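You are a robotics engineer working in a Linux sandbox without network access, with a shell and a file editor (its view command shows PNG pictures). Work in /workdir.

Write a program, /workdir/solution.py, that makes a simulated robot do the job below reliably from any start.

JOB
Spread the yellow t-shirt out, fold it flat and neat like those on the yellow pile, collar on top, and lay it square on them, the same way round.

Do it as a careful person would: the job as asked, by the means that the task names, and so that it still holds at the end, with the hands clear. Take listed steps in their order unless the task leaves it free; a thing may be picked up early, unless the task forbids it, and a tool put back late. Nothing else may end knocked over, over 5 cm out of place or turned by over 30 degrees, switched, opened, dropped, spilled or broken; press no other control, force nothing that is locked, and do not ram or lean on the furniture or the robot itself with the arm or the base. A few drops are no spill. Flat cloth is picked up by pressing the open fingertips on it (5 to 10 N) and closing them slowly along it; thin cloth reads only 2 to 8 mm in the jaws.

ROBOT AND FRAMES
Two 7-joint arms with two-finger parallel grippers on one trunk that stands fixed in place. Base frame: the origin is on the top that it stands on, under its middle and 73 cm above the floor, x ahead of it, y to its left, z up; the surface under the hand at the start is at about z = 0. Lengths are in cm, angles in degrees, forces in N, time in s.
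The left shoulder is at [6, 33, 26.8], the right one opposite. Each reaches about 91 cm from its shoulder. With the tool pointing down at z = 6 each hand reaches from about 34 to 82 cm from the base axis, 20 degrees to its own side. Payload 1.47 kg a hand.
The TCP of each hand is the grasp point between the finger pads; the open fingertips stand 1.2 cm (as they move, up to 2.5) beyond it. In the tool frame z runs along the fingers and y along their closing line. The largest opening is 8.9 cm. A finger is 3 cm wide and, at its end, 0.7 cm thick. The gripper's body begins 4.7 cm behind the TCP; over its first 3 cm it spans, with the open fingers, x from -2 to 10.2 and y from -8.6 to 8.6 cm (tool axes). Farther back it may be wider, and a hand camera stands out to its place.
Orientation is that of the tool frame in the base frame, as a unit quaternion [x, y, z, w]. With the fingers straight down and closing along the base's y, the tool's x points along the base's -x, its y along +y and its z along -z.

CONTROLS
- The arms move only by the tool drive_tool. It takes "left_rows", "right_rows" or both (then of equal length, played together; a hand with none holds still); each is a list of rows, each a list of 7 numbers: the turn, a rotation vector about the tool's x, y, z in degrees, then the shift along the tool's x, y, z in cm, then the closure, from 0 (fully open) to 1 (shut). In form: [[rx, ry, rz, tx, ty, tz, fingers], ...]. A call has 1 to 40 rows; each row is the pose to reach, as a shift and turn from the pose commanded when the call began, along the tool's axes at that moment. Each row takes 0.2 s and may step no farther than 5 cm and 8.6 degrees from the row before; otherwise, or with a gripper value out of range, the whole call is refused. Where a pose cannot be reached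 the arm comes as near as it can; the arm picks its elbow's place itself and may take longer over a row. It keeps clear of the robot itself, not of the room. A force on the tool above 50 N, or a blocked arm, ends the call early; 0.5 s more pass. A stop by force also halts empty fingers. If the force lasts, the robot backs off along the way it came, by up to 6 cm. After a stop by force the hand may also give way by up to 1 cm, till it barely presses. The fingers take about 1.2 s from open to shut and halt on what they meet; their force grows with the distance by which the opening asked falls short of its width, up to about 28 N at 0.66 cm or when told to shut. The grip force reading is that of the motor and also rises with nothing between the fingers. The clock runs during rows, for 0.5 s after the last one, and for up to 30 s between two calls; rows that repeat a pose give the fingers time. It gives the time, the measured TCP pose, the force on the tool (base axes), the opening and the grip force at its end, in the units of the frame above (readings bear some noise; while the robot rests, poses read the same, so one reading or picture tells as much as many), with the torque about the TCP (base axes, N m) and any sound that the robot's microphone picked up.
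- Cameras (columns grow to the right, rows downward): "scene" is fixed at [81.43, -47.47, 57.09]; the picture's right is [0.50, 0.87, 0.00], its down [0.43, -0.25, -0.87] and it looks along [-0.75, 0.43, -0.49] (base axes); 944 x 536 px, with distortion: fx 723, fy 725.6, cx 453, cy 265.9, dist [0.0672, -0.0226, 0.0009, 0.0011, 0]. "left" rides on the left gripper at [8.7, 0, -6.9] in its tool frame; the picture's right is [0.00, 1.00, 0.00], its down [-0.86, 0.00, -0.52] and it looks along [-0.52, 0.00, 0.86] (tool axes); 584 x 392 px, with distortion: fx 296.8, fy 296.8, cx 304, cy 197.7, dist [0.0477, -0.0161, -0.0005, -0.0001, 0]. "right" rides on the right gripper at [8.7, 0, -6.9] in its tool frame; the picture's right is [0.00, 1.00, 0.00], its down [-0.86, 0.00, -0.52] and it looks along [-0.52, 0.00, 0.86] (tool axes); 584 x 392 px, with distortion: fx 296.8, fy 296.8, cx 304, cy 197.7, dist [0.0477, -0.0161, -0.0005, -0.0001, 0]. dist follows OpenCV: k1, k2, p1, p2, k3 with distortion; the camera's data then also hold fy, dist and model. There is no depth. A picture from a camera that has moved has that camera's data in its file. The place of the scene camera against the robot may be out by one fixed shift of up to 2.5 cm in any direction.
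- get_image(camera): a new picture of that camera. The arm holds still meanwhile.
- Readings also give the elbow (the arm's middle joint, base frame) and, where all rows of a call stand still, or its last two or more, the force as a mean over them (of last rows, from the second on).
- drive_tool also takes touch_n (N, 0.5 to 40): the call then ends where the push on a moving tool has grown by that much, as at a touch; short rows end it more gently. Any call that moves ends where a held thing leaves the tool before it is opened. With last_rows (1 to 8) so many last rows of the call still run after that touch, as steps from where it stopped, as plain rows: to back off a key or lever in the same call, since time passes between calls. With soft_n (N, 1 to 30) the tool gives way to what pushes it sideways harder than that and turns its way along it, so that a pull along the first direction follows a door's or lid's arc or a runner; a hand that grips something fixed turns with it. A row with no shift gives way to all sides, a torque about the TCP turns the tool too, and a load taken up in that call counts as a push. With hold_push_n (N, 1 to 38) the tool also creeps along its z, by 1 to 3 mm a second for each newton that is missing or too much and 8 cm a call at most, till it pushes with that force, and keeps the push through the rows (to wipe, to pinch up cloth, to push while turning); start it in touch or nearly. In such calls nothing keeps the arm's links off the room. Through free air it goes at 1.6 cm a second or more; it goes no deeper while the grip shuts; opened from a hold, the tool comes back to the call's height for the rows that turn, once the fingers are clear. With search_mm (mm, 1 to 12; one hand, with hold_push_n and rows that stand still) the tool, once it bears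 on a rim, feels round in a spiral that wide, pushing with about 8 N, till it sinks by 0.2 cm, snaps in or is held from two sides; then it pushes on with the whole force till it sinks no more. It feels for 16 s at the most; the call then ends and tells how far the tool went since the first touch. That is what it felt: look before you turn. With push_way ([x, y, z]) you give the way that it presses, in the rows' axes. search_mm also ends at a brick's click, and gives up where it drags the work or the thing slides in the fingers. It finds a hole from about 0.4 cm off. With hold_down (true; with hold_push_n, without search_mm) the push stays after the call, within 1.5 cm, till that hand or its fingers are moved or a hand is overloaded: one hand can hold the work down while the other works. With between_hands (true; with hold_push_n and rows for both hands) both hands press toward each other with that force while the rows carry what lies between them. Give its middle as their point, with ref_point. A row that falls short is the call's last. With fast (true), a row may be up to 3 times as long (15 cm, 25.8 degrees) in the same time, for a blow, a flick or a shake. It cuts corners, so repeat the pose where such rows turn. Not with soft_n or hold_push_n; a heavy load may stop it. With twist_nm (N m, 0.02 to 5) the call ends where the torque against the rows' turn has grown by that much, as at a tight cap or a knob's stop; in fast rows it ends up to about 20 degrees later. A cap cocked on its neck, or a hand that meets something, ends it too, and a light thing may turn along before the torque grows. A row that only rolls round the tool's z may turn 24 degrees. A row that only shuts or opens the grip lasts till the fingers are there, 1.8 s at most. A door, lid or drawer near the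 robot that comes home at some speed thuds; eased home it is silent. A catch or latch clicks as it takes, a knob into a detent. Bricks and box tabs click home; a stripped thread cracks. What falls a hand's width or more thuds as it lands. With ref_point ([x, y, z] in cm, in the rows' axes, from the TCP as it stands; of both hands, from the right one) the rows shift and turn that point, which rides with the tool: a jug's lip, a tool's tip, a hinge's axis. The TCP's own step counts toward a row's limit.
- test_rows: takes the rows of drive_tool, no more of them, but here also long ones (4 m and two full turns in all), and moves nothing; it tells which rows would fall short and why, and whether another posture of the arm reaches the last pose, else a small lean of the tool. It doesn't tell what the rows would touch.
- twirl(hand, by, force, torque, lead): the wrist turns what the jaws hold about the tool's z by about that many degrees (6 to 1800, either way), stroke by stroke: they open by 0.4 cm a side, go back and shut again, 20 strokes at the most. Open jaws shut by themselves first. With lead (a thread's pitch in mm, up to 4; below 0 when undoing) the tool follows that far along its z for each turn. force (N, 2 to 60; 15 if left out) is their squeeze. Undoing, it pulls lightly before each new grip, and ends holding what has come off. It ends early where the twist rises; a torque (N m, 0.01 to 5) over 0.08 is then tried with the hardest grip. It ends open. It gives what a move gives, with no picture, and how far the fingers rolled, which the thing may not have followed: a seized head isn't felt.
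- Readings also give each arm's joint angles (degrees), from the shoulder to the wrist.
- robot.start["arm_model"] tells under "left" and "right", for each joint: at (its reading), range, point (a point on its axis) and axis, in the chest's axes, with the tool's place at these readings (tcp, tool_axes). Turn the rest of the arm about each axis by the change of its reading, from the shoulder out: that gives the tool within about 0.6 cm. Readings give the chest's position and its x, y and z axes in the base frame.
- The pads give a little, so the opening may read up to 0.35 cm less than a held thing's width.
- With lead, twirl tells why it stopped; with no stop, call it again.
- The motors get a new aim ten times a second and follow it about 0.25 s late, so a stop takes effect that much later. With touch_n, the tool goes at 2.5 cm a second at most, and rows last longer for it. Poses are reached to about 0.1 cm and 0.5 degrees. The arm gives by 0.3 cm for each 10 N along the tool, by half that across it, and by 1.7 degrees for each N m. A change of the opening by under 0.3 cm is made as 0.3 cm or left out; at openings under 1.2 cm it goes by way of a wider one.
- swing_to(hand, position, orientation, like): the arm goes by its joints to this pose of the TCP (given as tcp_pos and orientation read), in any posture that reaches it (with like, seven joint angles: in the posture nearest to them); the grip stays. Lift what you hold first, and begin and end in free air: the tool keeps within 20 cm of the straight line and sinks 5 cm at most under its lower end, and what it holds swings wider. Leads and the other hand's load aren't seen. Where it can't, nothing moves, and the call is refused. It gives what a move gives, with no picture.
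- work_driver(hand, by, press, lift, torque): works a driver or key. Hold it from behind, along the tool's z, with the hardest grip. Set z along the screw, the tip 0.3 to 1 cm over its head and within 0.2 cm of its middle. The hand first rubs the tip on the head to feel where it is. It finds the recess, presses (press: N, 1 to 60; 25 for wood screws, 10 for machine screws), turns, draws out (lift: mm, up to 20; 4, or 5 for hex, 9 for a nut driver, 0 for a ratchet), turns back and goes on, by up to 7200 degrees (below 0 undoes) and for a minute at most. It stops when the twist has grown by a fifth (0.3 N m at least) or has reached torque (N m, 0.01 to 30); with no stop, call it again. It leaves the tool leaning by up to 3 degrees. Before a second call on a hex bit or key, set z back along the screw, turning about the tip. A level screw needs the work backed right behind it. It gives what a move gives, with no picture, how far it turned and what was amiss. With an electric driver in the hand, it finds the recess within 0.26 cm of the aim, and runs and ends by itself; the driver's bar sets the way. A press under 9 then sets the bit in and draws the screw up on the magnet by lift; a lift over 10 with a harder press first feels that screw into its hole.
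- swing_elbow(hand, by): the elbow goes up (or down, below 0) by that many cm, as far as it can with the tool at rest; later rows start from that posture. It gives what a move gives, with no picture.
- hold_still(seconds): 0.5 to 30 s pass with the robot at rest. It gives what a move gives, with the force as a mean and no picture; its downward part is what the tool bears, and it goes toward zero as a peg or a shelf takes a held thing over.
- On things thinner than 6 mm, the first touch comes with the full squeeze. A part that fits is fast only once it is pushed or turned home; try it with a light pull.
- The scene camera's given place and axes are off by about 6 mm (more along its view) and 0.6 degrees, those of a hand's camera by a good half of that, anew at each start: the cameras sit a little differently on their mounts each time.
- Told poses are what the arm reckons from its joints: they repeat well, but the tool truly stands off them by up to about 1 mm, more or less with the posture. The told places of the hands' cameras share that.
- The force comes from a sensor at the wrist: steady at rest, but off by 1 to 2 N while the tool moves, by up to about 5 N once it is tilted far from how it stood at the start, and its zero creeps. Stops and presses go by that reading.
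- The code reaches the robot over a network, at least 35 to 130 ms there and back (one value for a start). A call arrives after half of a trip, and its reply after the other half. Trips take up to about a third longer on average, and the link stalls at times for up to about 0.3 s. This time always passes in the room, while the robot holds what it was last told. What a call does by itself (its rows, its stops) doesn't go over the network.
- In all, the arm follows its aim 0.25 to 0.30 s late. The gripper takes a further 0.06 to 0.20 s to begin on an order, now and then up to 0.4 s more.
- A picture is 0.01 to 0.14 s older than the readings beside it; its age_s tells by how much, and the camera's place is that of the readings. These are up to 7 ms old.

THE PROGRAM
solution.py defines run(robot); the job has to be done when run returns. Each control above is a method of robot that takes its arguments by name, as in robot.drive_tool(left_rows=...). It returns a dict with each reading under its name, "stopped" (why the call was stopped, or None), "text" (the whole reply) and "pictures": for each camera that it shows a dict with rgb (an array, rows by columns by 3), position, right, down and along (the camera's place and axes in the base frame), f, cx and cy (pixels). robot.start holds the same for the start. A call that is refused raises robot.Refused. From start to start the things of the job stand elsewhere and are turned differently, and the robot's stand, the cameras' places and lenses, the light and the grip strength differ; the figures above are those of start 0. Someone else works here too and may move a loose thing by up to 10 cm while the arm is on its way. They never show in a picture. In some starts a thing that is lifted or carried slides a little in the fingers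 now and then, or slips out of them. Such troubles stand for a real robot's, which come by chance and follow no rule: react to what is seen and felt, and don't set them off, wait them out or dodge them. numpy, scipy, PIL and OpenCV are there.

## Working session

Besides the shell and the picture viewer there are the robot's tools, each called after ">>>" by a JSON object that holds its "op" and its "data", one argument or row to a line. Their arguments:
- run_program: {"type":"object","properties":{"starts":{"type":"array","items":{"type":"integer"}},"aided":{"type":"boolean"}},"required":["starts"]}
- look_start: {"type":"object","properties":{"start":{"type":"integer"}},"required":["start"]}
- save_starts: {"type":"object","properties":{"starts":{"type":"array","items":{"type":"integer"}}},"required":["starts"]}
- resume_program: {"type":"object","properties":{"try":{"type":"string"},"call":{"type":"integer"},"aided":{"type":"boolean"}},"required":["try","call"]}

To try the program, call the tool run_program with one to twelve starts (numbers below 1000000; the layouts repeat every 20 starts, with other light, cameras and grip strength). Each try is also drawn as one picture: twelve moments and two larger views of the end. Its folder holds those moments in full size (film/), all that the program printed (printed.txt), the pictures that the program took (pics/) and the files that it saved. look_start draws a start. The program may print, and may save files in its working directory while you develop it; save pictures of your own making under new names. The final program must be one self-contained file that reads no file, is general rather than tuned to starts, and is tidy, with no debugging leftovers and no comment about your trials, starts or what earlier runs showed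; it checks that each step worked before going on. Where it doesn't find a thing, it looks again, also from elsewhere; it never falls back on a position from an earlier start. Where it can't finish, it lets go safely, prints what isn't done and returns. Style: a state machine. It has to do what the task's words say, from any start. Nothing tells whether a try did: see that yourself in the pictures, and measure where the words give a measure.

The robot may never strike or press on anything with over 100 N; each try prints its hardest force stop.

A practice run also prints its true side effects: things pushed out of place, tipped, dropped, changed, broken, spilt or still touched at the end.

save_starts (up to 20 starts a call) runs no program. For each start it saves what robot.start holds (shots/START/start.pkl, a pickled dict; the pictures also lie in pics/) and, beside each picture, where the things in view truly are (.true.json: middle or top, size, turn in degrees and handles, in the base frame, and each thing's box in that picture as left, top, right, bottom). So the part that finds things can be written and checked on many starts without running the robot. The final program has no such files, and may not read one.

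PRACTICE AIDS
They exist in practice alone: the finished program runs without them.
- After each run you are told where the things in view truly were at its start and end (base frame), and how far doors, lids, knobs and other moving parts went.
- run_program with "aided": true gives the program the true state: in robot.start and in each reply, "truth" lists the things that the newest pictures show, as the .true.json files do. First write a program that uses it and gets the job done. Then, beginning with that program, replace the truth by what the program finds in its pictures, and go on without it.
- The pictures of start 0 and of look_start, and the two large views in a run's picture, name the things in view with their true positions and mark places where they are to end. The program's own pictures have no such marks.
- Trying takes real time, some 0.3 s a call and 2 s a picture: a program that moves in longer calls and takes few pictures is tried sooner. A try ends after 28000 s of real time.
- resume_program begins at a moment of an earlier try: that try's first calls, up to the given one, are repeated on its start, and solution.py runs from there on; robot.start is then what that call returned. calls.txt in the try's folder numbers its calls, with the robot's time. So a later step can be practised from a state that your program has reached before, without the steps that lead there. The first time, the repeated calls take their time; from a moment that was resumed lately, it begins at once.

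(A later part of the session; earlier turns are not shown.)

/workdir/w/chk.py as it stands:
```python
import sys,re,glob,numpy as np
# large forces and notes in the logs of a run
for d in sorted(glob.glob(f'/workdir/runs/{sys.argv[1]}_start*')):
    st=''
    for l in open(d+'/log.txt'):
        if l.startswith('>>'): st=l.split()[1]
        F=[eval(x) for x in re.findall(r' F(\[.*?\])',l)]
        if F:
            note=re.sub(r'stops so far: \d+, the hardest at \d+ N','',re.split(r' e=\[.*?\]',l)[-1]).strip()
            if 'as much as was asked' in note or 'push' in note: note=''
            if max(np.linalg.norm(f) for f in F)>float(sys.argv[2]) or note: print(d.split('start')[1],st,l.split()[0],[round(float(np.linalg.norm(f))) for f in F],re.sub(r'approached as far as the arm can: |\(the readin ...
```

```bash
cd /workdir; ls; ls src w; wc -l src/*; cat w/mk.sh; cat w/v.py; cat w/x1.py
```

```text
__pycache__
pics
runs
shots
solution.py
src
src_old1
src_v1
src_v2
src_v3
start0
w
src:
a_head.py
b_see.py
c_shape.py
d_move.py
e_table.py
f_cloth.py
g_job.py

w:
L.py
cal.py
cal2.py
cal3.py
cam.py
ch.py
chk.py
dbg.py
dg.py
dry.py
dry2.py
ds.py
ds024.out
ds_021_a.pkl
ds_023_a.pkl
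ds_024_a.pkl
e1.py
e10.py
e2.py
e3.py
e4.py
e5.py
e6.py
e7.py
e8.py
e9.py
ids.txt
k1.py
k2.py
kin.py
lg.sh
lib0.py
log.txt
m.png
m2.png
mk.sh
mock.py
mock2.py
mont.py
o.py
p.py
pe.py
pk.py
pr.py
rp.py
sh.py
sq.py
st.py
t1.py
t2.py
t3.py
t4.py
t5.py
t6.py
tools.py
tr.py
v.py
v1.py
v2.pkl
v2.py
v3.py
v4.py
v5.py
v6.py
v7.py
v8.py
v9.py
x1.py
   41 src/a_head.py
  150 src/b_see.py
  142 src/c_shape.py
  200 src/d_move.py
   95 src/e_table.py
  203 src/f_cloth.py
  530 src/g_job.py
 1361 total
#!/bin/bash
cd /workdir; (cat src/[a-y]_*.py; echo -n "IDS="; cat w/ids.txt; cat w/dbg.py "$@") > solution.py; python3 -m py_compile solution.py; date
def VARS(s): return dict(TIME_LIMIT=680)
_rest=Job.rest
def _pat(self):
    H=self.hands; pile=self.table.pile; print('>> pat')
    def side():
        H.travel({'left':H.waiting_pose('left')}); c=pile.origin+[6,-30]
        H.travel({'right':pose(c,14,90,FULL_WIDTH,(0,0))}); H.go({'right':pose(c+[0,8],16,90,FULL_WIDTH,(0,75))}); H.view('right'); H.go({'right':pose(c,20,90,FULL_WIDTH,(0,0))})
        H.travel({'right':H.waiting_pose('right')}); self.robot.get_image(camera='scene')
    try:
        side()
        for a,b in ((-8.5,6),(-8.5,0),(-8.5,-6),(0,-6),(6,-6),(6,6),(0,6)):
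            p=H.reach('left',pile.at([a,b]),PILE_TOP+7,pile.angle+90,2.0)
            H.go({'left':p}); H.move({'left':[changed(p,z=p[2]-5.8)]},step=1.2,touch_n=5.0); H.go({'left':p}); self.robot.get_image(camera='scene')
        side(); self.survey(); _rest(self)
    except (Trouble,self.robot.Refused) as e: print('pat trouble',e)
Job.rest=_pat
_run=run
def _wrap(name):
    f=getattr(Job,name)
    def g(self):
        print(f'>> {name} t={self.hands.state["clock"]:.0f}')
        nxt=f(self); S=self.shape; T=self.table
        try:
            if name=='inspect_spread' and T.shirt is not None:
                print('== area',round(self.openness,2),'pile',T.pile.origin.round(1),round(T.pile.angle),end=' ')
                if self.openness>=.38: print('fit',S.origin.round(1),round(S.angle),'share',round(S.share,2),'up',T.map.print_on(T.shirt) is not None,'miss',[self.misses(s).round(1).tolist() for s in (1,-1)],[round(v,2) for v in S.side_share.values()],'ok',self.openness>.9 and self.lies_foldable(),end='')
                else: pass
                print('')
            if name in('inspect_strip','inspect_packet','inspect_pile') and S is not None:
                import copy; S=copy.copy(S)
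                print('== fit',S.origin.round(1),round(S.angle),'share',round(S.share,2),'excess',[S.excess(m) for m in (1,1.5,2,2.5)],'lack',[S.lack(m) for m in (1.5,2.5,3)],'w',S.centre_between_sides([14,4,-8,-18] if name=='inspect_strip' else [-7,0,6]).round(1),'pile',T.pile.origin.round(1),round(T.pile.angle))
            if name=='lay_out': print('== goals',{h:v.round(1).tolist() for h,v in self.held_edge[0].items()})
        except Exception as e: print('dbg',repr(e))
        return nxt
    g.__name__=name; setattr(Job,name,g)
for _n in 'inspect_spread draw_out take_middle clear_pile trail_out lay_diagonal take_tips take_edge lay_out fold_sides inspect_strip turn_strip fold_in_half inspect_packet draw_near stack pat_flat inspect_pile recover give_up'.split(): _wrap(_n)
def run(robot):
    import traceback
    robot=Spy(robot); sid=IDS.get(tuple(robot.start['right_tcp_pos']),-1); globals().update(VARS(sid)); print('start',sid,VARS(sid))
    try: _run(robot)
    except Exception: print(traceback.format_exc())
```

```bash
cd /workdir; python3 w/chk.py 025 15; grep -E 'square|TROUBLE|Traceback' runs/025_*/log.txt
```

```text
1 pat_flat #16 [0, 0] left hand out of reach, row 1 (row 1: the arm would meet the robot's body; short by 0.9 cm and 0.0 degrees)
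1 pat_flat #17 [0, 0] left hand out of reach, row 4 (row 4: the arm would meet the robot's body; short by 0.4 cm and 0.0 degrees)
1 pat_flat #18 [0, 0] left hand out of reach, row 1 (row 1: the arm would meet the robot's body; short by 0.9 cm and 0.0 degrees)
runs/025_start1/log.txt:TROUBLE the t-shirt lies beside the pile
runs/025_start1/log.txt:square True
runs/025_start13/log.txt:TROUBLE the t-shirt lies beside the pile
runs/025_start13/log.txt:square True
runs/025_start14/log.txt:TROUBLE the t-shirt lies beside the pile
runs/025_start14/log.txt:square True
runs/025_start15/log.txt:TROUBLE the t-shirt lies beside the pile
runs/025_start15/log.txt:square True
runs/025_start4/log.txt:TROUBLE the t-shirt lies beside the pile
runs/025_start4/log.txt:square True
runs/025_start8/log.txt:TROUBLE the t-shirt lies beside the pile
runs/025_start8/log.txt:square True
```

```bash
cd /workdir; cp -r src src_v4a; cat src/a_head.py src/b_see.py src/c_shape.py
```

```text
import cv2
import numpy as np
from scipy import ndimage, optimize
from scipy.spatial.transform import Rotation

HANDS = ("left", "right")
OTHER = {"left": "right", "right": "left"}
SIDE = {"left": 1.0, "right": -1.0}
FULL_WIDTH = 8.87


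class Trouble(Exception):
    """A step did not work out; the state machine recovers from it."""


def unit(v):
    v = np.asarray(v, float)
    return v / max(np.linalg.norm(v), 1e-9)


def heading(v):
    return float(np.degrees(np.arctan2(v[1], v[0])))


def direction(degrees):
    return np.array([np.cos(np.radians(degrees)), np.sin(np.radians(degrees))])


def left_of(v):
    return np.array([-v[1], v[0]])


def near_angle(angle, reference, period=360.0):
    return reference + (angle - reference + period / 2) % period - period / 2


def tip_depth(width):
    """How far the fingertips stand beyond the TCP at an opening."""
    return float(np.sqrt(5.5 ** 2 - (width / 2 - 0.89) ** 2) - 3.0)


# ---------------------------------------------------------------- seeing

PX = 4.0
MAP_X, MAP_Y = (-4.0, 84.0), (-70.0, 60.0)
GRID = np.stack(np.meshgrid(np.arange(MAP_X[1], MAP_X[0], -1 / PX),
                            np.arange(MAP_Y[1], MAP_Y[0], -1 / PX), indexing="ij"), -1)


def to_map(xy):
    xy = np.asarray(xy, float)
    return np.stack([(MAP_Y[1] - xy[..., 1]) * PX, (MAP_X[1] - xy[..., 0]) * PX], -1)


def from_map(uv):
    uv = np.asarray(uv, float)
    return np.stack([MAP_X[1] - uv[..., 1] / PX, MAP_Y[1] - uv[..., 0] / PX], -1)


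def sample(field, xy):
    uv = to_map(xy)
    values = ndimage.map_coordinates(field, uv.reshape(-1, 2).T[::-1], order=1, mode="nearest")
    return values.reshape(uv.shape[:-1])


def disc(radius_px):
    size = 2 * int(round(radius_px)) + 1
    return cv2.getStructuringElement(cv2.MORPH_ELLIPSE, (size, size))


def grow(mask, cm):
    operation = cv2.dilate if cm > 0 else cv2.erode
    return operation(mask.astype(np.uint8), disc(abs(cm) * PX)) > 0


def paint(polygon):
    mask = np.zeros(GRID.shape[:2], np.uint8)
    cv2.fillPoly(mask, [np.round(to_map(polygon) * 16).astype(np.int32)], 1, shift=4)
    return mask > 0


def area(mask):
    return float(np.count_nonzero(mask)) / PX ** 2


def blobs(mask, least=0.0):
    """The connected parts of a mask with at least that area, largest first."""
    labels, count = ndimage.label(mask)
    sizes = np.bincount(labels.ravel(), minlength=count + 1)[1:] / PX ** 2
    return [labels == i + 1 for i in np.argsort(-sizes) if sizes[i] >= least]


def outline(mask):
    contours, _ = cv2.findContours(mask.astype(np.uint8), cv2.RETR_EXTERNAL, cv2.CHAIN_APPROX_NONE)
    return from_map(max(contours, key=cv2.contourArea)[:, 0])


def depth_inside(mask):
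    """Signed distance from the mask's edge in cm, positive inside."""
    inside = cv2.distanceTransform(mask.astype(np.uint8), cv2.DIST_L2, 5)
    outside = cv2.distanceTransform((~mask).astype(np.uint8), cv2.DIST_L2, 5)
    return np.where(mask, inside - 0.5, 0.5 - outside) / PX


class View:
    """A hand camera's picture, sorted into cloth, table and the rest."""

    def __init__(self, picture, finger_width=FULL_WIDTH):
        self.rgb = np.ascontiguousarray(picture["rgb"])
        self.place = np.array(picture["position"], float)
        self.axes = np.array([picture["right"], picture["down"], picture["along"]], float)
        self.focal = np.array([picture["f"], picture.get("fy", picture["f"])], float)
        self.centre = np.array([picture["cx"], picture["cy"]], float)
        self.lens = np.array(picture.get("dist", np.zeros(5)), float)
        self.clear = ~self._fingers(finger_width)
        self._sort_colours()

    def _pixels(self, in_camera):
        flat = in_camera[..., :2] / np.maximum(in_camera[..., 2:], 1e-3)
        x, y = flat[..., 0], flat[..., 1]
        r2 = np.minimum(x * x + y * y, 2.5)
        k1, k2, p1, p2, k3 = self.lens
        gain = 1 + r2 * (k1 + r2 * (k2 + r2 * k3))
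        bent = np.stack([x * gain + 2 * p1 * x * y + p2 * (r2 + 2 * x * x),
                         y * gain + 2 * p2 * x * y + p1 * (r2 + 2 * y * y)], -1)
        return bent * self.focal + self.centre

    def project(self, points):
        return self._pixels((np.asarray(points, float) - self.place) @ self.axes.T)

    def _fingers(self, width):
        mask = np.zeros(self.rgb.shape[:2], np.uint8)
        axes = np.array([[0, 1, 0], [-0.857, 0, -0.516], [-0.516, 0, 0.857]])
        tip = tip_depth(width)
        for side in (-1, 1):
            for reach, z_range in ((1.0, (tip, -2.0)), (1.8, (-2.0, -5.0)), (4.0, (-4.0, -6.0))):
                box = np.array([[x, side * (width / 2 + y), z] for x in (-1.6, 1.6)
                                for y in (-0.1, reach) for z in z_range])
                corners = self._pixels((box - [8.7, 0, -6.9]) @ axes.T)
                cv2.fillConvexPoly(mask, cv2.convexHull(corners.astype(np.int32)), 1)
        return cv2.dilate(mask, disc(5)) > 0

    def _sort_colours(self):
        smooth = cv2.GaussianBlur(self.rgb, (0, 0), 0.8).astype(np.float32)
        r, g, b = smooth[..., 0], smooth[..., 1], smooth[..., 2]
        warm = (r - b) / (smooth.max(-1) + 12)
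        green_share = (g - r) / np.maximum(b - r, 1)
        self.yellow = ((g - b > 0.64 * (r - b)) & (g < 1.12 * r + 4) & self.clear
                       & (warm > np.interp(g, [205, 240], [0.3, 0.06])))
        self.table = (warm < -0.035) & (green_share > 0.3) & (green_share < 1.5) & self.clear
        red = (r - g > 16) & (r - g > 0.52 * (r - b)) & (r - b > 30)
        violet = (b - g > 12) & (green_share < 0.25)
        self.rainbow = (red | violet) & self.clear
        self.glare = cv2.GaussianBlur((smooth.min(-1) > 215).astype(np.float32), (0, 0), 8)
        tint = np.clip(-400 * warm, 0, 255).astype(np.uint8)
        self.pale = (tint < 0.55 * cv2.medianBlur(tint, 81)) & self.clear
        white = (smooth.min(-1) > 236) & ~self.yellow & ~self.table & self.clear
        if white.any():
            blueness = np.clip(100 + 4 * (b - r), 0, 255).astype(np.uint8)
            sure_table = cv2.morphologyEx(self.table.astype(np.uint8), cv2.MORPH_OPEN, disc(4)) > 0
            seeds = np.where(self.yellow, 1, np.where(sure_table, 2, 0)).astype(np.int32)
            seeds = cv2.watershed(np.dstack([blueness] * 3), seeds)
            self.yellow |= white & (seeds == 1)
            self.table |= white & (seeds == 2)

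    def onto(self, image, z):
        """The image as a map of the level plane at height z."""
        uv = self.project(np.dstack([GRID, np.full(GRID.shape[:2], z)])).astype(np.float32)
        if image.dtype == bool:
            return cv2.remap(image.astype(np.uint8) * 255, uv[..., 0], uv[..., 1], cv2.INTER_LINEAR) > 127
        return cv2.remap(image, uv[..., 0], uv[..., 1], cv2.INTER_LINEAR)


class Map:
    """Several views of a level plane, each part from the view that shows it best."""

    def __init__(self, views, z):
        costs = [np.linalg.norm(GRID - view.place[:2], axis=-1) / (view.place[2] - z)
                 + 1.5 * view.onto(view.glare, z) + 99 * ~view.onto(view.clear, z) for view in views]
        best = np.argmin(costs, axis=0)
        self.seen, self.bare, self.pale, self.yellow, self.rainbow = (
            np.choose(best, [view.onto(getattr(view, name), z) for view in views])
            for name in ("clear", "table", "pale", "yellow", "rainbow"))
        self.solid = grow(grow(self.seen & ~self.bare, -0.25), 0.25)

    def print_on(self, mask):
        """The places where the rainbow shows on a piece of cloth, or None."""
        rainbow = self.rainbow & grow(mask, -1.0)
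        return GRID[rainbow] if area(rainbow) > 3.0 else None


# ---------------------------------------------------------------- shapes

class Frame:
    """A place and a heading on the table; a runs toward the collar, b to its left."""

    def __init__(self, origin, angle):
        self.origin = np.array(origin, float)
        self.angle = near_angle(float(angle), 0.0)
        self.axes = np.array([direction(angle), direction(angle + 90)])

    def at(self, ab):
        return self.origin + np.asarray(ab, float) @ self.axes

    def local(self, xy):
        return (np.asarray(xy, float) - self.origin) @ self.axes.T


def mirrored(half):
    half = np.array(half, float)
    return np.vstack([half, (half * [1, -1])[-2:0:-1]])


def rim_points(polygon, spacing=1.0):
    """Points along a counter-clockwise polygon, and their outward normals."""
    points, normals = [], []
    for a, b in zip(polygon, np.roll(polygon, -1, 0)):
        count = max(1, int(round(np.linalg.norm(b - a) / spacing)))
        points += [a + (b - a) * (k + 0.5) / count for k in range(count)]
        normals += [-left_of(unit(b - a))] * count
    return np.array(points), np.array(normals)


def cover_points(polygon, spacing=3.0):
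    """Points on the rim of a polygon and all over it."""
    polygon = np.array(polygon, np.float32)
    low, high = polygon.min(0), polygon.max(0)
    inner = [(a, b) for a in np.arange(low[0], high[0], 1.5 * spacing) for b in np.arange(low[1], high[1], 1.5 * spacing)
             if cv2.pointPolygonTest(polygon, (float(a), float(b)), False) > 0]
    return np.vstack([polygon, rim_points(polygon, spacing)[0], *inner])


HALF_LENGTH, HALF_WIDTH = 22.0, 16.15
SLEEVE, HEM = np.array([10.5, 25.1]), np.array([-HALF_LENGTH, HALF_WIDTH])
SHIRT = mirrored([[20.4, 0], [20.8, 2.6], [22, 4.85], [20.7, 6.3], [18.1, 13.4], [14.8, 19.5], SLEEVE,
                  [2.8, 19.5], [4.6, HALF_WIDTH], HEM, [-HALF_LENGTH, 0]])
FOLD_LINE = 8.8
STRIP = mirrored([[20.4, 0], [20.8, 2.6], [22, 4.85], [20.7, 6.3], [19.7, 9.2], [-HALF_LENGTH, 9.2], [-HALF_LENGTH, 0]])
PACKET = mirrored([[9.6, 0], [10, 2.6], [11.1, 4.85], [9.8, 6.3], [8.7, 9.1], [-10.4, 8.4], [-10.4, 0]])
PILE_BOX = mirrored([[11.5, 0], [11.5, 9.5], [-11.3, 9.5], [-11.3, 0]])
PILE_TOP = 4.0
SHIRT_AREA = cv2.contourArea(SHIRT.astype(np.float32))


class Fit(Frame):
    """The pose in which a polygon's rim follows the most of a silhouette's edge."""

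    def __init__(self, mask, polygon, angles=range(0, 360, 6)):
        self.mask, self.polygon = mask, polygon
        self.depth = depth_inside(mask)
        self.points, self.normals = rim_points(polygon)
        guesses = sorted((self._slide(angle) for angle in angles), reverse=True)[:10]
        super().__init__(*max((self._refine(*guess[1:]) for guess in guesses), key=self._score))
        follows = self._follows(self)
        self.share = float(follows.mean())
        self.side_share = {side: float(follows[side * self.points[:, 1] > 0].mean()) for side in (1, -1)}

    def _slide(self, angle):
        step, half = int(PX), 38
        axes = Frame((0, 0), angle).axes
        kernel = np.zeros((2 * half + 1, 2 * half + 1), np.float32)
        cv2.fillPoly(kernel, [np.round(half - (self.polygon @ axes)[:, ::-1]).astype(np.int32)], 0.04)
        for sign in (1, -1):
            cells = np.round(half - (self.points - 1.5 * sign * self.normals) @ axes).astype(int)
            np.add.at(kernel, (cells[:, 0], cells[:, 1]), sign)
        coarse = np.clip(0.5 + self.depth[::step, ::step] / 2, 0, 1).astype(np.float32)
        score = cv2.filter2D(coarse, -1, kernel, borderType=cv2.BORDER_CONSTANT)
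        row, column = np.unravel_index(np.argmax(score), score.shape)
        return float(score[row, column]), *GRID[row * step, column * step], angle

    def _refine(self, x, y, angle):
        p = np.array([x, y, angle], float)
        for scale in (1.5, 0.6):
            p = optimize.least_squares(lambda q: sample(self.depth, Frame(q[:2], q[2]).at(self.points)), p,
                                       loss="arctan", f_scale=scale, x_scale=[1, 1, 3], max_nfev=15).x
        return p[:2], p[2]

    def _follows(self, frame):
        inner = sample(self.depth, frame.at(self.points - 1.2 * self.normals))
        outer = sample(self.depth, frame.at(self.points + 1.2 * self.normals))
        return (inner > 0) & (outer < 0) & (inner - outer > 1.4)

    def _score(self, placing):
        frame = Frame(*placing)
        return self._follows(frame).sum() - 0.2 * area(self.mask & ~grow(paint(frame.at(self.polygon)), 1.0))

    def corner(self, ab, angle):
        """The point of the silhouette round a corner of the polygon that stands out farthest along a local heading."""
        rim = outline(self.mask)
        apart = np.linalg.norm(rim - self.at(ab), axis=1)
        return rim[np.argmax(rim @ direction(self.angle + angle) - 0.15 * apart - 3 * np.maximum(apart - 8, 0))]

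    def edge(self, inside, angle):
        """Where the silhouette ends on the way from a place along a heading."""
        way = np.asarray(inside) + np.arange(0, 30, 0.1)[:, None] * direction(angle)
        on_cloth = np.nonzero(sample(self.depth, way) > 0)[0]
        if not len(on_cloth):
            raise Trouble("the cloth's edge is not where it should be")
        return way[on_cloth[np.argmax(np.diff(on_cloth, append=999) > 10)]]

    def centre_between_sides(self, stations):
        """Lays the frame's axis midway between the side edges at these stations; returns the widths there."""
        sides = np.array([[self.edge(self.at([a, 0]), self.angle + turn) for turn in (90, -90)] for a in stations])
        slope, offset = np.polyfit(*self.local(sides.mean(1)).T, 1)
        Frame.__init__(self, self.at([0, offset]), self.angle + np.degrees(np.arctan(slope)))
        return np.linalg.norm(sides[:, 0] - sides[:, 1], axis=1)

    def excess(self, margin):
        """The area of the silhouette that lies farther than a margin outside the polygon."""
        return area(self.mask & ~grow(paint(self.at(self.polygon)), margin))

    def lack(self, margin):
        """The area farther than a margin inside the polygon that the silhouette leaves bare."""
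        return area(~self.mask & grow(paint(self.at(self.polygon)), -margin))


def tips_of(mask):
    """The pointed places on a silhouette's edge as (place, bluntness), the sharpest first; a straight edge has 0.5."""
    edge = outline(mask)
    kernel = disc(3 * PX).astype(np.float32)
    bluntness = sample(cv2.filter2D(mask.astype(np.float32), -1, kernel / kernel.sum()), edge)
    tips = []
    for k in np.argsort(bluntness):
        if bluntness[k] < 0.48 and all(np.linalg.norm(edge[k] - place) > 5.0 for place, _ in tips):
            tips.append((edge[k], float(bluntness[k])))
    return tips


def pointing(mask, tip):
    """The heading in which a tip of a silhouette points."""
    return heading(tip - GRID[mask & (np.linalg.norm(GRID - tip, axis=-1) < 4.5)].mean(0))
```

```bash
cd /workdir; cat src/d_move.py src/e_table.py
```

```text
# ---------------------------------------------------------------- moving

def pose(xy, z, yaw, width, lean=(0.0, 0.0)):
    """TCP place, heading of the camera side, the way the fingers tip (degrees) and the opening."""
    return np.array([xy[0], xy[1], z, yaw, lean[0], lean[1], width], float)


def tip_pose(xy, z, yaw, width, lean=(0.0, 0.0)):
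    """The pose that puts the middle between the fingertips at a place."""
    p = pose(xy, z, yaw, width, lean)
    p[:3] -= attitude(p).apply([0, 0, tip_depth(width)])
    return p


def changed(old, xy=None, z=None, width=None):
    new = np.array(old, float)
    for index, value in ((slice(0, 2), xy), (2, z), (6, width)):
        if value is not None:
            new[index] = value
    return new


def attitude(p):
    return (Rotation.from_rotvec([p[5], -p[4], 0.0], degrees=True)
            * Rotation.from_euler("xz", [180.0, p[3]], degrees=True))


class Chain:
    """An arm's joints: where they put its links, and the posture for a pose."""

    LINK_RADII = (6.5, 6.5, 6.0, 5.0, 5.0, 4.5)
    HAND_BALLS = np.array([[8, 0, -7, 4.5], [0, 5, -5.5, 3.5], [0, -5, -5.5, 3.5], [0, 0, 0, 3.0]])

    def __init__(self, model, chest):
        self.rest, self.axis, self.limits, self.tool = (np.array(model[key], float) for key in ("at", "axis", "range", "tool_axes"))
        self.points = np.vstack([model["point"], model["tcp"]]) + chest
        self.points[4] -= self.axis[4] * (self.axis[4] @ (self.points[4] - self.points[3]))
        self.shoulder = self.points[1]
        self.sign = np.sign(self.axis[0, 2])

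    def place(self, joints):
        """The points of the joints and the TCP, and the tool's axes as rows."""
        points, tool = self.points.copy(), self.tool
        spins = Rotation.from_rotvec(self.axis * (joints - self.rest)[:, None], degrees=True).as_matrix()
        for k in range(6, -1, -1):
            points[k + 1:] = points[k] + (points[k + 1:] - points[k]) @ spins[k].T
            tool = tool @ spins[k].T
        return points, tool

    def balls(self, joints):
        """Balls, as rows of x, y, z and radius, that cover the arm."""
        points, tool = self.place(joints)
        ends = [*points[1:7], points[7] - 5 * tool[2]]
        links = [np.c_[np.linspace(a, b, 7), np.full(7, r)] for a, b, r in zip(ends, ends[1:], self.LINK_RADII)]
        return np.vstack([*links, np.c_[points[7] + self.HAND_BALLS[:, :3] @ tool, self.HAND_BALLS[:, 3]]])

    def posture(self, goal):
        """Joint angles that reach a pose with the elbow up and a little outward."""
        wanted = attitude(goal).as_matrix().T

        def error(joints):
            points, tool = self.place(joints)
            return np.r_[points[7] - goal[:3], 15 * (tool - wanted).ravel(), (joints[2] - 12) / 30]

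        azimuth = heading(goal[:2] - self.shoulder[:2])
        low, high = self.limits.T + [[4], [-4]]
        guess = np.clip([self.sign * azimuth, 0, 12, 110, 0, 70, self.sign * (azimuth - goal[3])], low, high)
        return optimize.least_squares(error, guess, bounds=(low, high), x_scale=30, max_nfev=25).x


class Arms:
    """Both arms, moved through poses in the base frame."""

    def __init__(self, robot):
        self.robot = robot
        self.state = robot.start
        self.chain = {h: Chain(robot.start["arm_model"][h], robot.start["chest position"]) for h in HANDS}
        self.shoulder = {h: self.chain[h].shoulder[:2] for h in HANDS}
        self.asked_width = {h: FULL_WIDTH if self.width(h) > 1.5 else 0.0 for h in HANDS}

    def joints(self, hand):
        return np.array(self.state[hand + "_joint angles"], float)

    def width(self, hand):
        return self.state[hand + "_grip_width"]

    def force(self, hand):
        return np.array(self.state[hand + "_ft_force"], float)

    def azimuth(self, hand, xy):
        return heading(np.asarray(xy)[:2] - self.shoulder[hand])

    def radius(self, hand, xy):
        return float(np.linalg.norm(np.asarray(xy)[:2] - self.shoulder[hand]))

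    def now(self, hand):
        place = self.state[hand + "_tcp_pos"]
        axes = Rotation.from_quat(self.state[hand + "_orientation"])
        along = axes.apply([0, 0, 1])
        lean = unit(along[:2]) * np.degrees(np.arccos(np.clip(-along[2], -1, 1)))
        upright = Rotation.from_rotvec([-lean[1], lean[0], 0.0], degrees=True) * axes
        twist = -self.chain[hand].sign * self.joints(hand)[6]
        yaw = near_angle(heading(upright.apply([1, 0, 0])), self.azimuth(hand, place) + twist)
        return pose(place, place[2], yaw, self.asked_width[hand], lean)

    def wrist_span(self, hand, p):
        """How far a pose puts the wrist from the shoulder."""
        along = attitude(p).apply([0, 0, 1])
        offset = p[:3] - 24.7 * along - self.chain[hand].shoulder
        return float(np.hypot(np.linalg.norm(np.cross(offset, along)) - 7.6, offset @ along))

    def reach(self, hand, xy, z, yaw, width=0.0, lean=(0.0, 0.0)):
        """Puts the fingertips at a place, with them tipped outward or inward as far as the arm asks for."""
        outward = direction(self.azimuth(hand, xy)) * (1 if self.radius(hand, xy) > 40 else -1)
        for extra in range(0, 80, 2):
            p = tip_pose(xy, z, yaw, width, lean + extra * outward)
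            if 15.0 < self.wrist_span(hand, p) < 62.5:
                break
        return p

    def overlook(self, hand, xy, height, yaw=0.0):
        """The pose that puts the hand's camera that high over a place, looking straight down."""
        ahead = direction(yaw)
        return pose(np.asarray(xy) - 3.9 * ahead, height - 10.4, yaw, FULL_WIDTH, 31.0 * ahead)

    def gap(self, postures):
        """The room between the two arms at these joint angles."""
        a, b = (self.chain[h].balls(postures[h]) for h in HANDS)
        return float((np.linalg.norm(a[:, None, :3] - b[:, :3], axis=-1) - a[:, 3:] - b[:, 3]).min())

    def gap_at(self, poses):
        return self.gap({h: self.chain[h].posture(p) for h, p in poses.items()})

    def order(self, goals):
        """Groups of hands to move one after the other, so that the arms keep best clear of each other."""
        ways = {h: [self.joints(h)] + [self.chain[h].posture(p) if h in goals else self.joints(h)
                                       for p in np.linspace(self.now(h), goals.get(h, self.now(h)), 5)[1:]] for h in HANDS}
        gaps = np.array([[self.gap({"left": a, "right": b}) for b in ways["right"]] for a in ways["left"]])
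        plans = [(min(gaps.diagonal()) + 3, [HANDS]), (min(*gaps[:, 0], *gaps[-1]), [["left"], ["right"]]),
                 (min(*gaps[0], *gaps[:, -1]), [["right"], ["left"]])]
        return max(plans, key=lambda plan: min(plan[0], 12))[1]

    def ease(self, hand):
        """Brings an arm into its easiest posture for the pose that it has."""
        now = self.now(hand)
        posture = self.chain[hand].posture(now)
        if (np.abs(posture - self.joints(hand))[[2, 4]].max() > 20
                and self.gap({hand: posture, OTHER[hand]: self.joints(OTHER[hand])}) > 3):
            try:
                self.state = self.robot.swing_to(hand=hand, position=now[:3].tolist(),
                                                 orientation=attitude(now).as_quat().tolist(), like=posture.tolist())
            except self.robot.Refused:
                pass

    def move(self, paths, step=4.8, turn=8.2, **options):
        """Drives the hands together through their lists of poses; a number in a list is a pause in rows."""
        paths = {h: path if isinstance(path, list) else [path] for h, path in paths.items()}
        at = {h: self.now(h) for h in paths}
        rows = {h: [] for h in paths}
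        for index in range(max(map(len, paths.values()))):
            count, goal = 1, {}
            for h, path in paths.items():
                entry = path[index] if index < len(path) else 1
                goal[h] = at[h] if np.isscalar(entry) else entry
                change = goal[h] - at[h]
                count = max(count, entry if np.isscalar(entry) else 1,
                            int(np.ceil(np.linalg.norm(change[:3]) / step)),
                            int(np.ceil(self._turn_between(at[h], goal[h]) / turn)))
            for h in paths:
                rows[h] += [at[h] + (goal[h] - at[h]) * (k + 1) / count for k in range(count)]
            at = goal
        return self.play(rows, **options)

    @staticmethod
    def _turn_between(a, b):
        steps = [attitude(a + (b - a) * u) for u in np.linspace(0, 1, 7)]
        return 6 * max(np.degrees((p.inv() * q).magnitude()) for p, q in zip(steps, steps[1:]))

    def play(self, rows, **options):
        total = len(next(iter(rows.values())))
        for first in range(0, total, 40):
            call = {}
            for h, poses in rows.items():
                start = self.now(h)
                back = attitude(start).inv()
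                call[h + "_rows"] = [[*(back * attitude(p)).as_rotvec(degrees=True).tolist(),
                                      *back.apply(p[:3] - start[:3]).tolist(),
                                      float(np.clip(1 - p[6] / FULL_WIDTH, 0, 1))]
                                     for p in poses[first:first + 40]]
            self.state = self.robot.drive_tool(**call, **options)
            for h, poses in rows.items():
                self.asked_width[h] = poses[first:first + 40][-1][6]
            if self.state["stopped"]:
                return False
        return all(np.linalg.norm(self.now(h)[:3] - poses[-1][:3]) < 2.5 for h, poses in rows.items())

    def view(self, hand):
        return View(self.robot.get_image(camera=hand)["pictures"][hand], self.width(hand))


# ---------------------------------------------------------------- the table

class Table:
    """What lies on the table, as seen from above by the hands' cameras."""

    def __init__(self, robot_feet):
        self.feet = np.any([np.linalg.norm(GRID - foot, axis=-1) < 7.5 for foot in robot_feet], axis=0)
        self.things = np.zeros(GRID.shape[:2], bool)
        self.top = self.pile = self.shirt = self.map = None
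        self.failed_looks = 0

    def see(self, views):
        """Finds the pile, the loose t-shirt and the other things anew."""
        self.failed_looks += 1
        self.map = Map(views, 0.5)
        if self.top is None:
            self._find_top(Map(views, 0.0).bare)
        solid = self.map.solid & grow(self.top, -0.5) & ~self.feet
        self._find_pile(solid, Map(views, PILE_TOP))
        parts = blobs(ndimage.binary_fill_holes(solid) & ~grow(self.things, 0.5), 2.0)
        shirt = max(parts, key=lambda part: area(part & self.map.yellow), default=None)
        self.shirt = shirt if shirt is not None and area(shirt & self.map.yellow) > 60 else None
        if self.shirt is not None:
            self.failed_looks = 0
            self.things = grow(grow(solid & (self.things | ~grow(shirt, 1.5)) & ~shirt, -0.5), 0.5)
            for part in blobs(grow(grow(self.map.pale & self.top, -1.25), 1.25), 10.0):
                if area(part) < 60 and not (part & grow(shirt, 1.0)).any():
                    self.things |= part
        on_pile = paint(self.pile.at(PILE_BOX))
        self.room_to_pile = -depth_inside(on_pile)
        self.room_to_things = -depth_inside(self.things & ~grow(on_pile, 4.5))
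        self.room_to_feet = -depth_inside(self.feet)

    def _find_top(self, bare):
        parts = blobs(grow(bare, -0.75), 1000.0)
        if not parts:
            raise Trouble("the table is not in view")
        self.top = paint(cv2.convexHull(outline(grow(parts[0], 0.75)).astype(np.float32))[:, 0])
        self.room_to_edge = depth_inside(self.top)
        self.far_edge = float(GRID[..., 0][self.top & (np.abs(GRID[..., 1]) < 5)].max())

    def _find_pile(self, solid, raised):
        """Takes the pile's pose wherever it stands free; while cloth touches it, the last pose holds."""
        parts = [part for part in blobs(solid, 250.0)
                 if area(part) < 600 and area(part & self.map.yellow) > 0.4 * area(part)
                 and (self.pile is None or np.linalg.norm(GRID[part].mean(0) - self.pile.origin) < 13)]
        fits = [(self.fit_packet(raised, part), part) for part in parts]
        fits = [(fit, part) for fit, part in fits if fit and fit.share > 0.55]
        if fits:
            self.pile, part = max(fits, key=lambda pair: pair[0].share)
            self.things |= part
        elif self.pile is None:
            raise Trouble("the yellow pile is not in view")

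    def room(self, xy, pile_margin=0.0, edge_margin=0.0):
        """The distance of places from whatever is in the way."""
        return np.min([sample(self.room_to_things, xy), sample(self.room_to_feet, xy) + 2.0,
                       sample(self.room_to_pile, xy) - pile_margin, sample(self.room_to_edge, xy) - edge_margin], axis=0)

    def can_pinch(self, xy):
        return ((sample(self.room_to_edge, xy) > 2.5) & (sample(self.room_to_pile, xy) > 4.5)
                & (sample(self.room_to_things, xy) > 2.5))

    def fingers_fit(self, xy, closing):
        """Whether open fingers that close along a heading stand clear of the pile and the other things."""
        footprint = Frame(xy, closing).at([[a, b] for a in (-4.2, 0, 4.2) for b in (-1.8, 1.8)])
        return sample(self.room_to_pile, footprint).min() > 1.2 and sample(self.room_to_things, footprint).min() > -0.5

    def best_place(self, worth, angles):
        """The frame on the table that is worth most; worth(at, angle) rates all places at once."""
        places = GRID[::4, ::4][self.top[::4, ::4]]
        best = []
        for angle in angles:
            axes = Frame((0, 0), angle).axes
            values = worth(lambda ab: places[:, None] + np.atleast_2d(ab) @ axes, angle)
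            best.append((values.max(), *places[np.argmax(values)], angle))
        _, x, y, angle = max(best)
        return Frame((x, y), angle)

    def cloth_near(self, seen, place, without=False):
        """The silhouette of the yellow cloth that lies nearest to a place."""
        cloth = grow(grow(seen.solid & grow(self.top, -1.2) & ~(self.feet | without), 0.75), -0.75)
        parts = [part for part in blobs(grow(grow(ndimage.binary_fill_holes(cloth), -0.5), 0.5), 60.0)
                 if area(part & seen.yellow) > 0.4 * area(part)]
        return min(parts, key=lambda part: np.linalg.norm(GRID[part] - place, axis=1).min(), default=None)

    def fit_packet(self, seen, region):
        """The pose of the folded shirt that lies in a region with its print up; the print lies toward the fold."""
        mask = self.cloth_near(seen, GRID[region].mean(0), ~grow(region, 3.0))
        rainbow = None if mask is None else seen.print_on(mask)
        if rainbow is None:
            return None
        return Fit(mask, PACKET, heading(GRID[mask].mean(0) - rainbow.mean(0)) + np.arange(-40, 41, 4))
```

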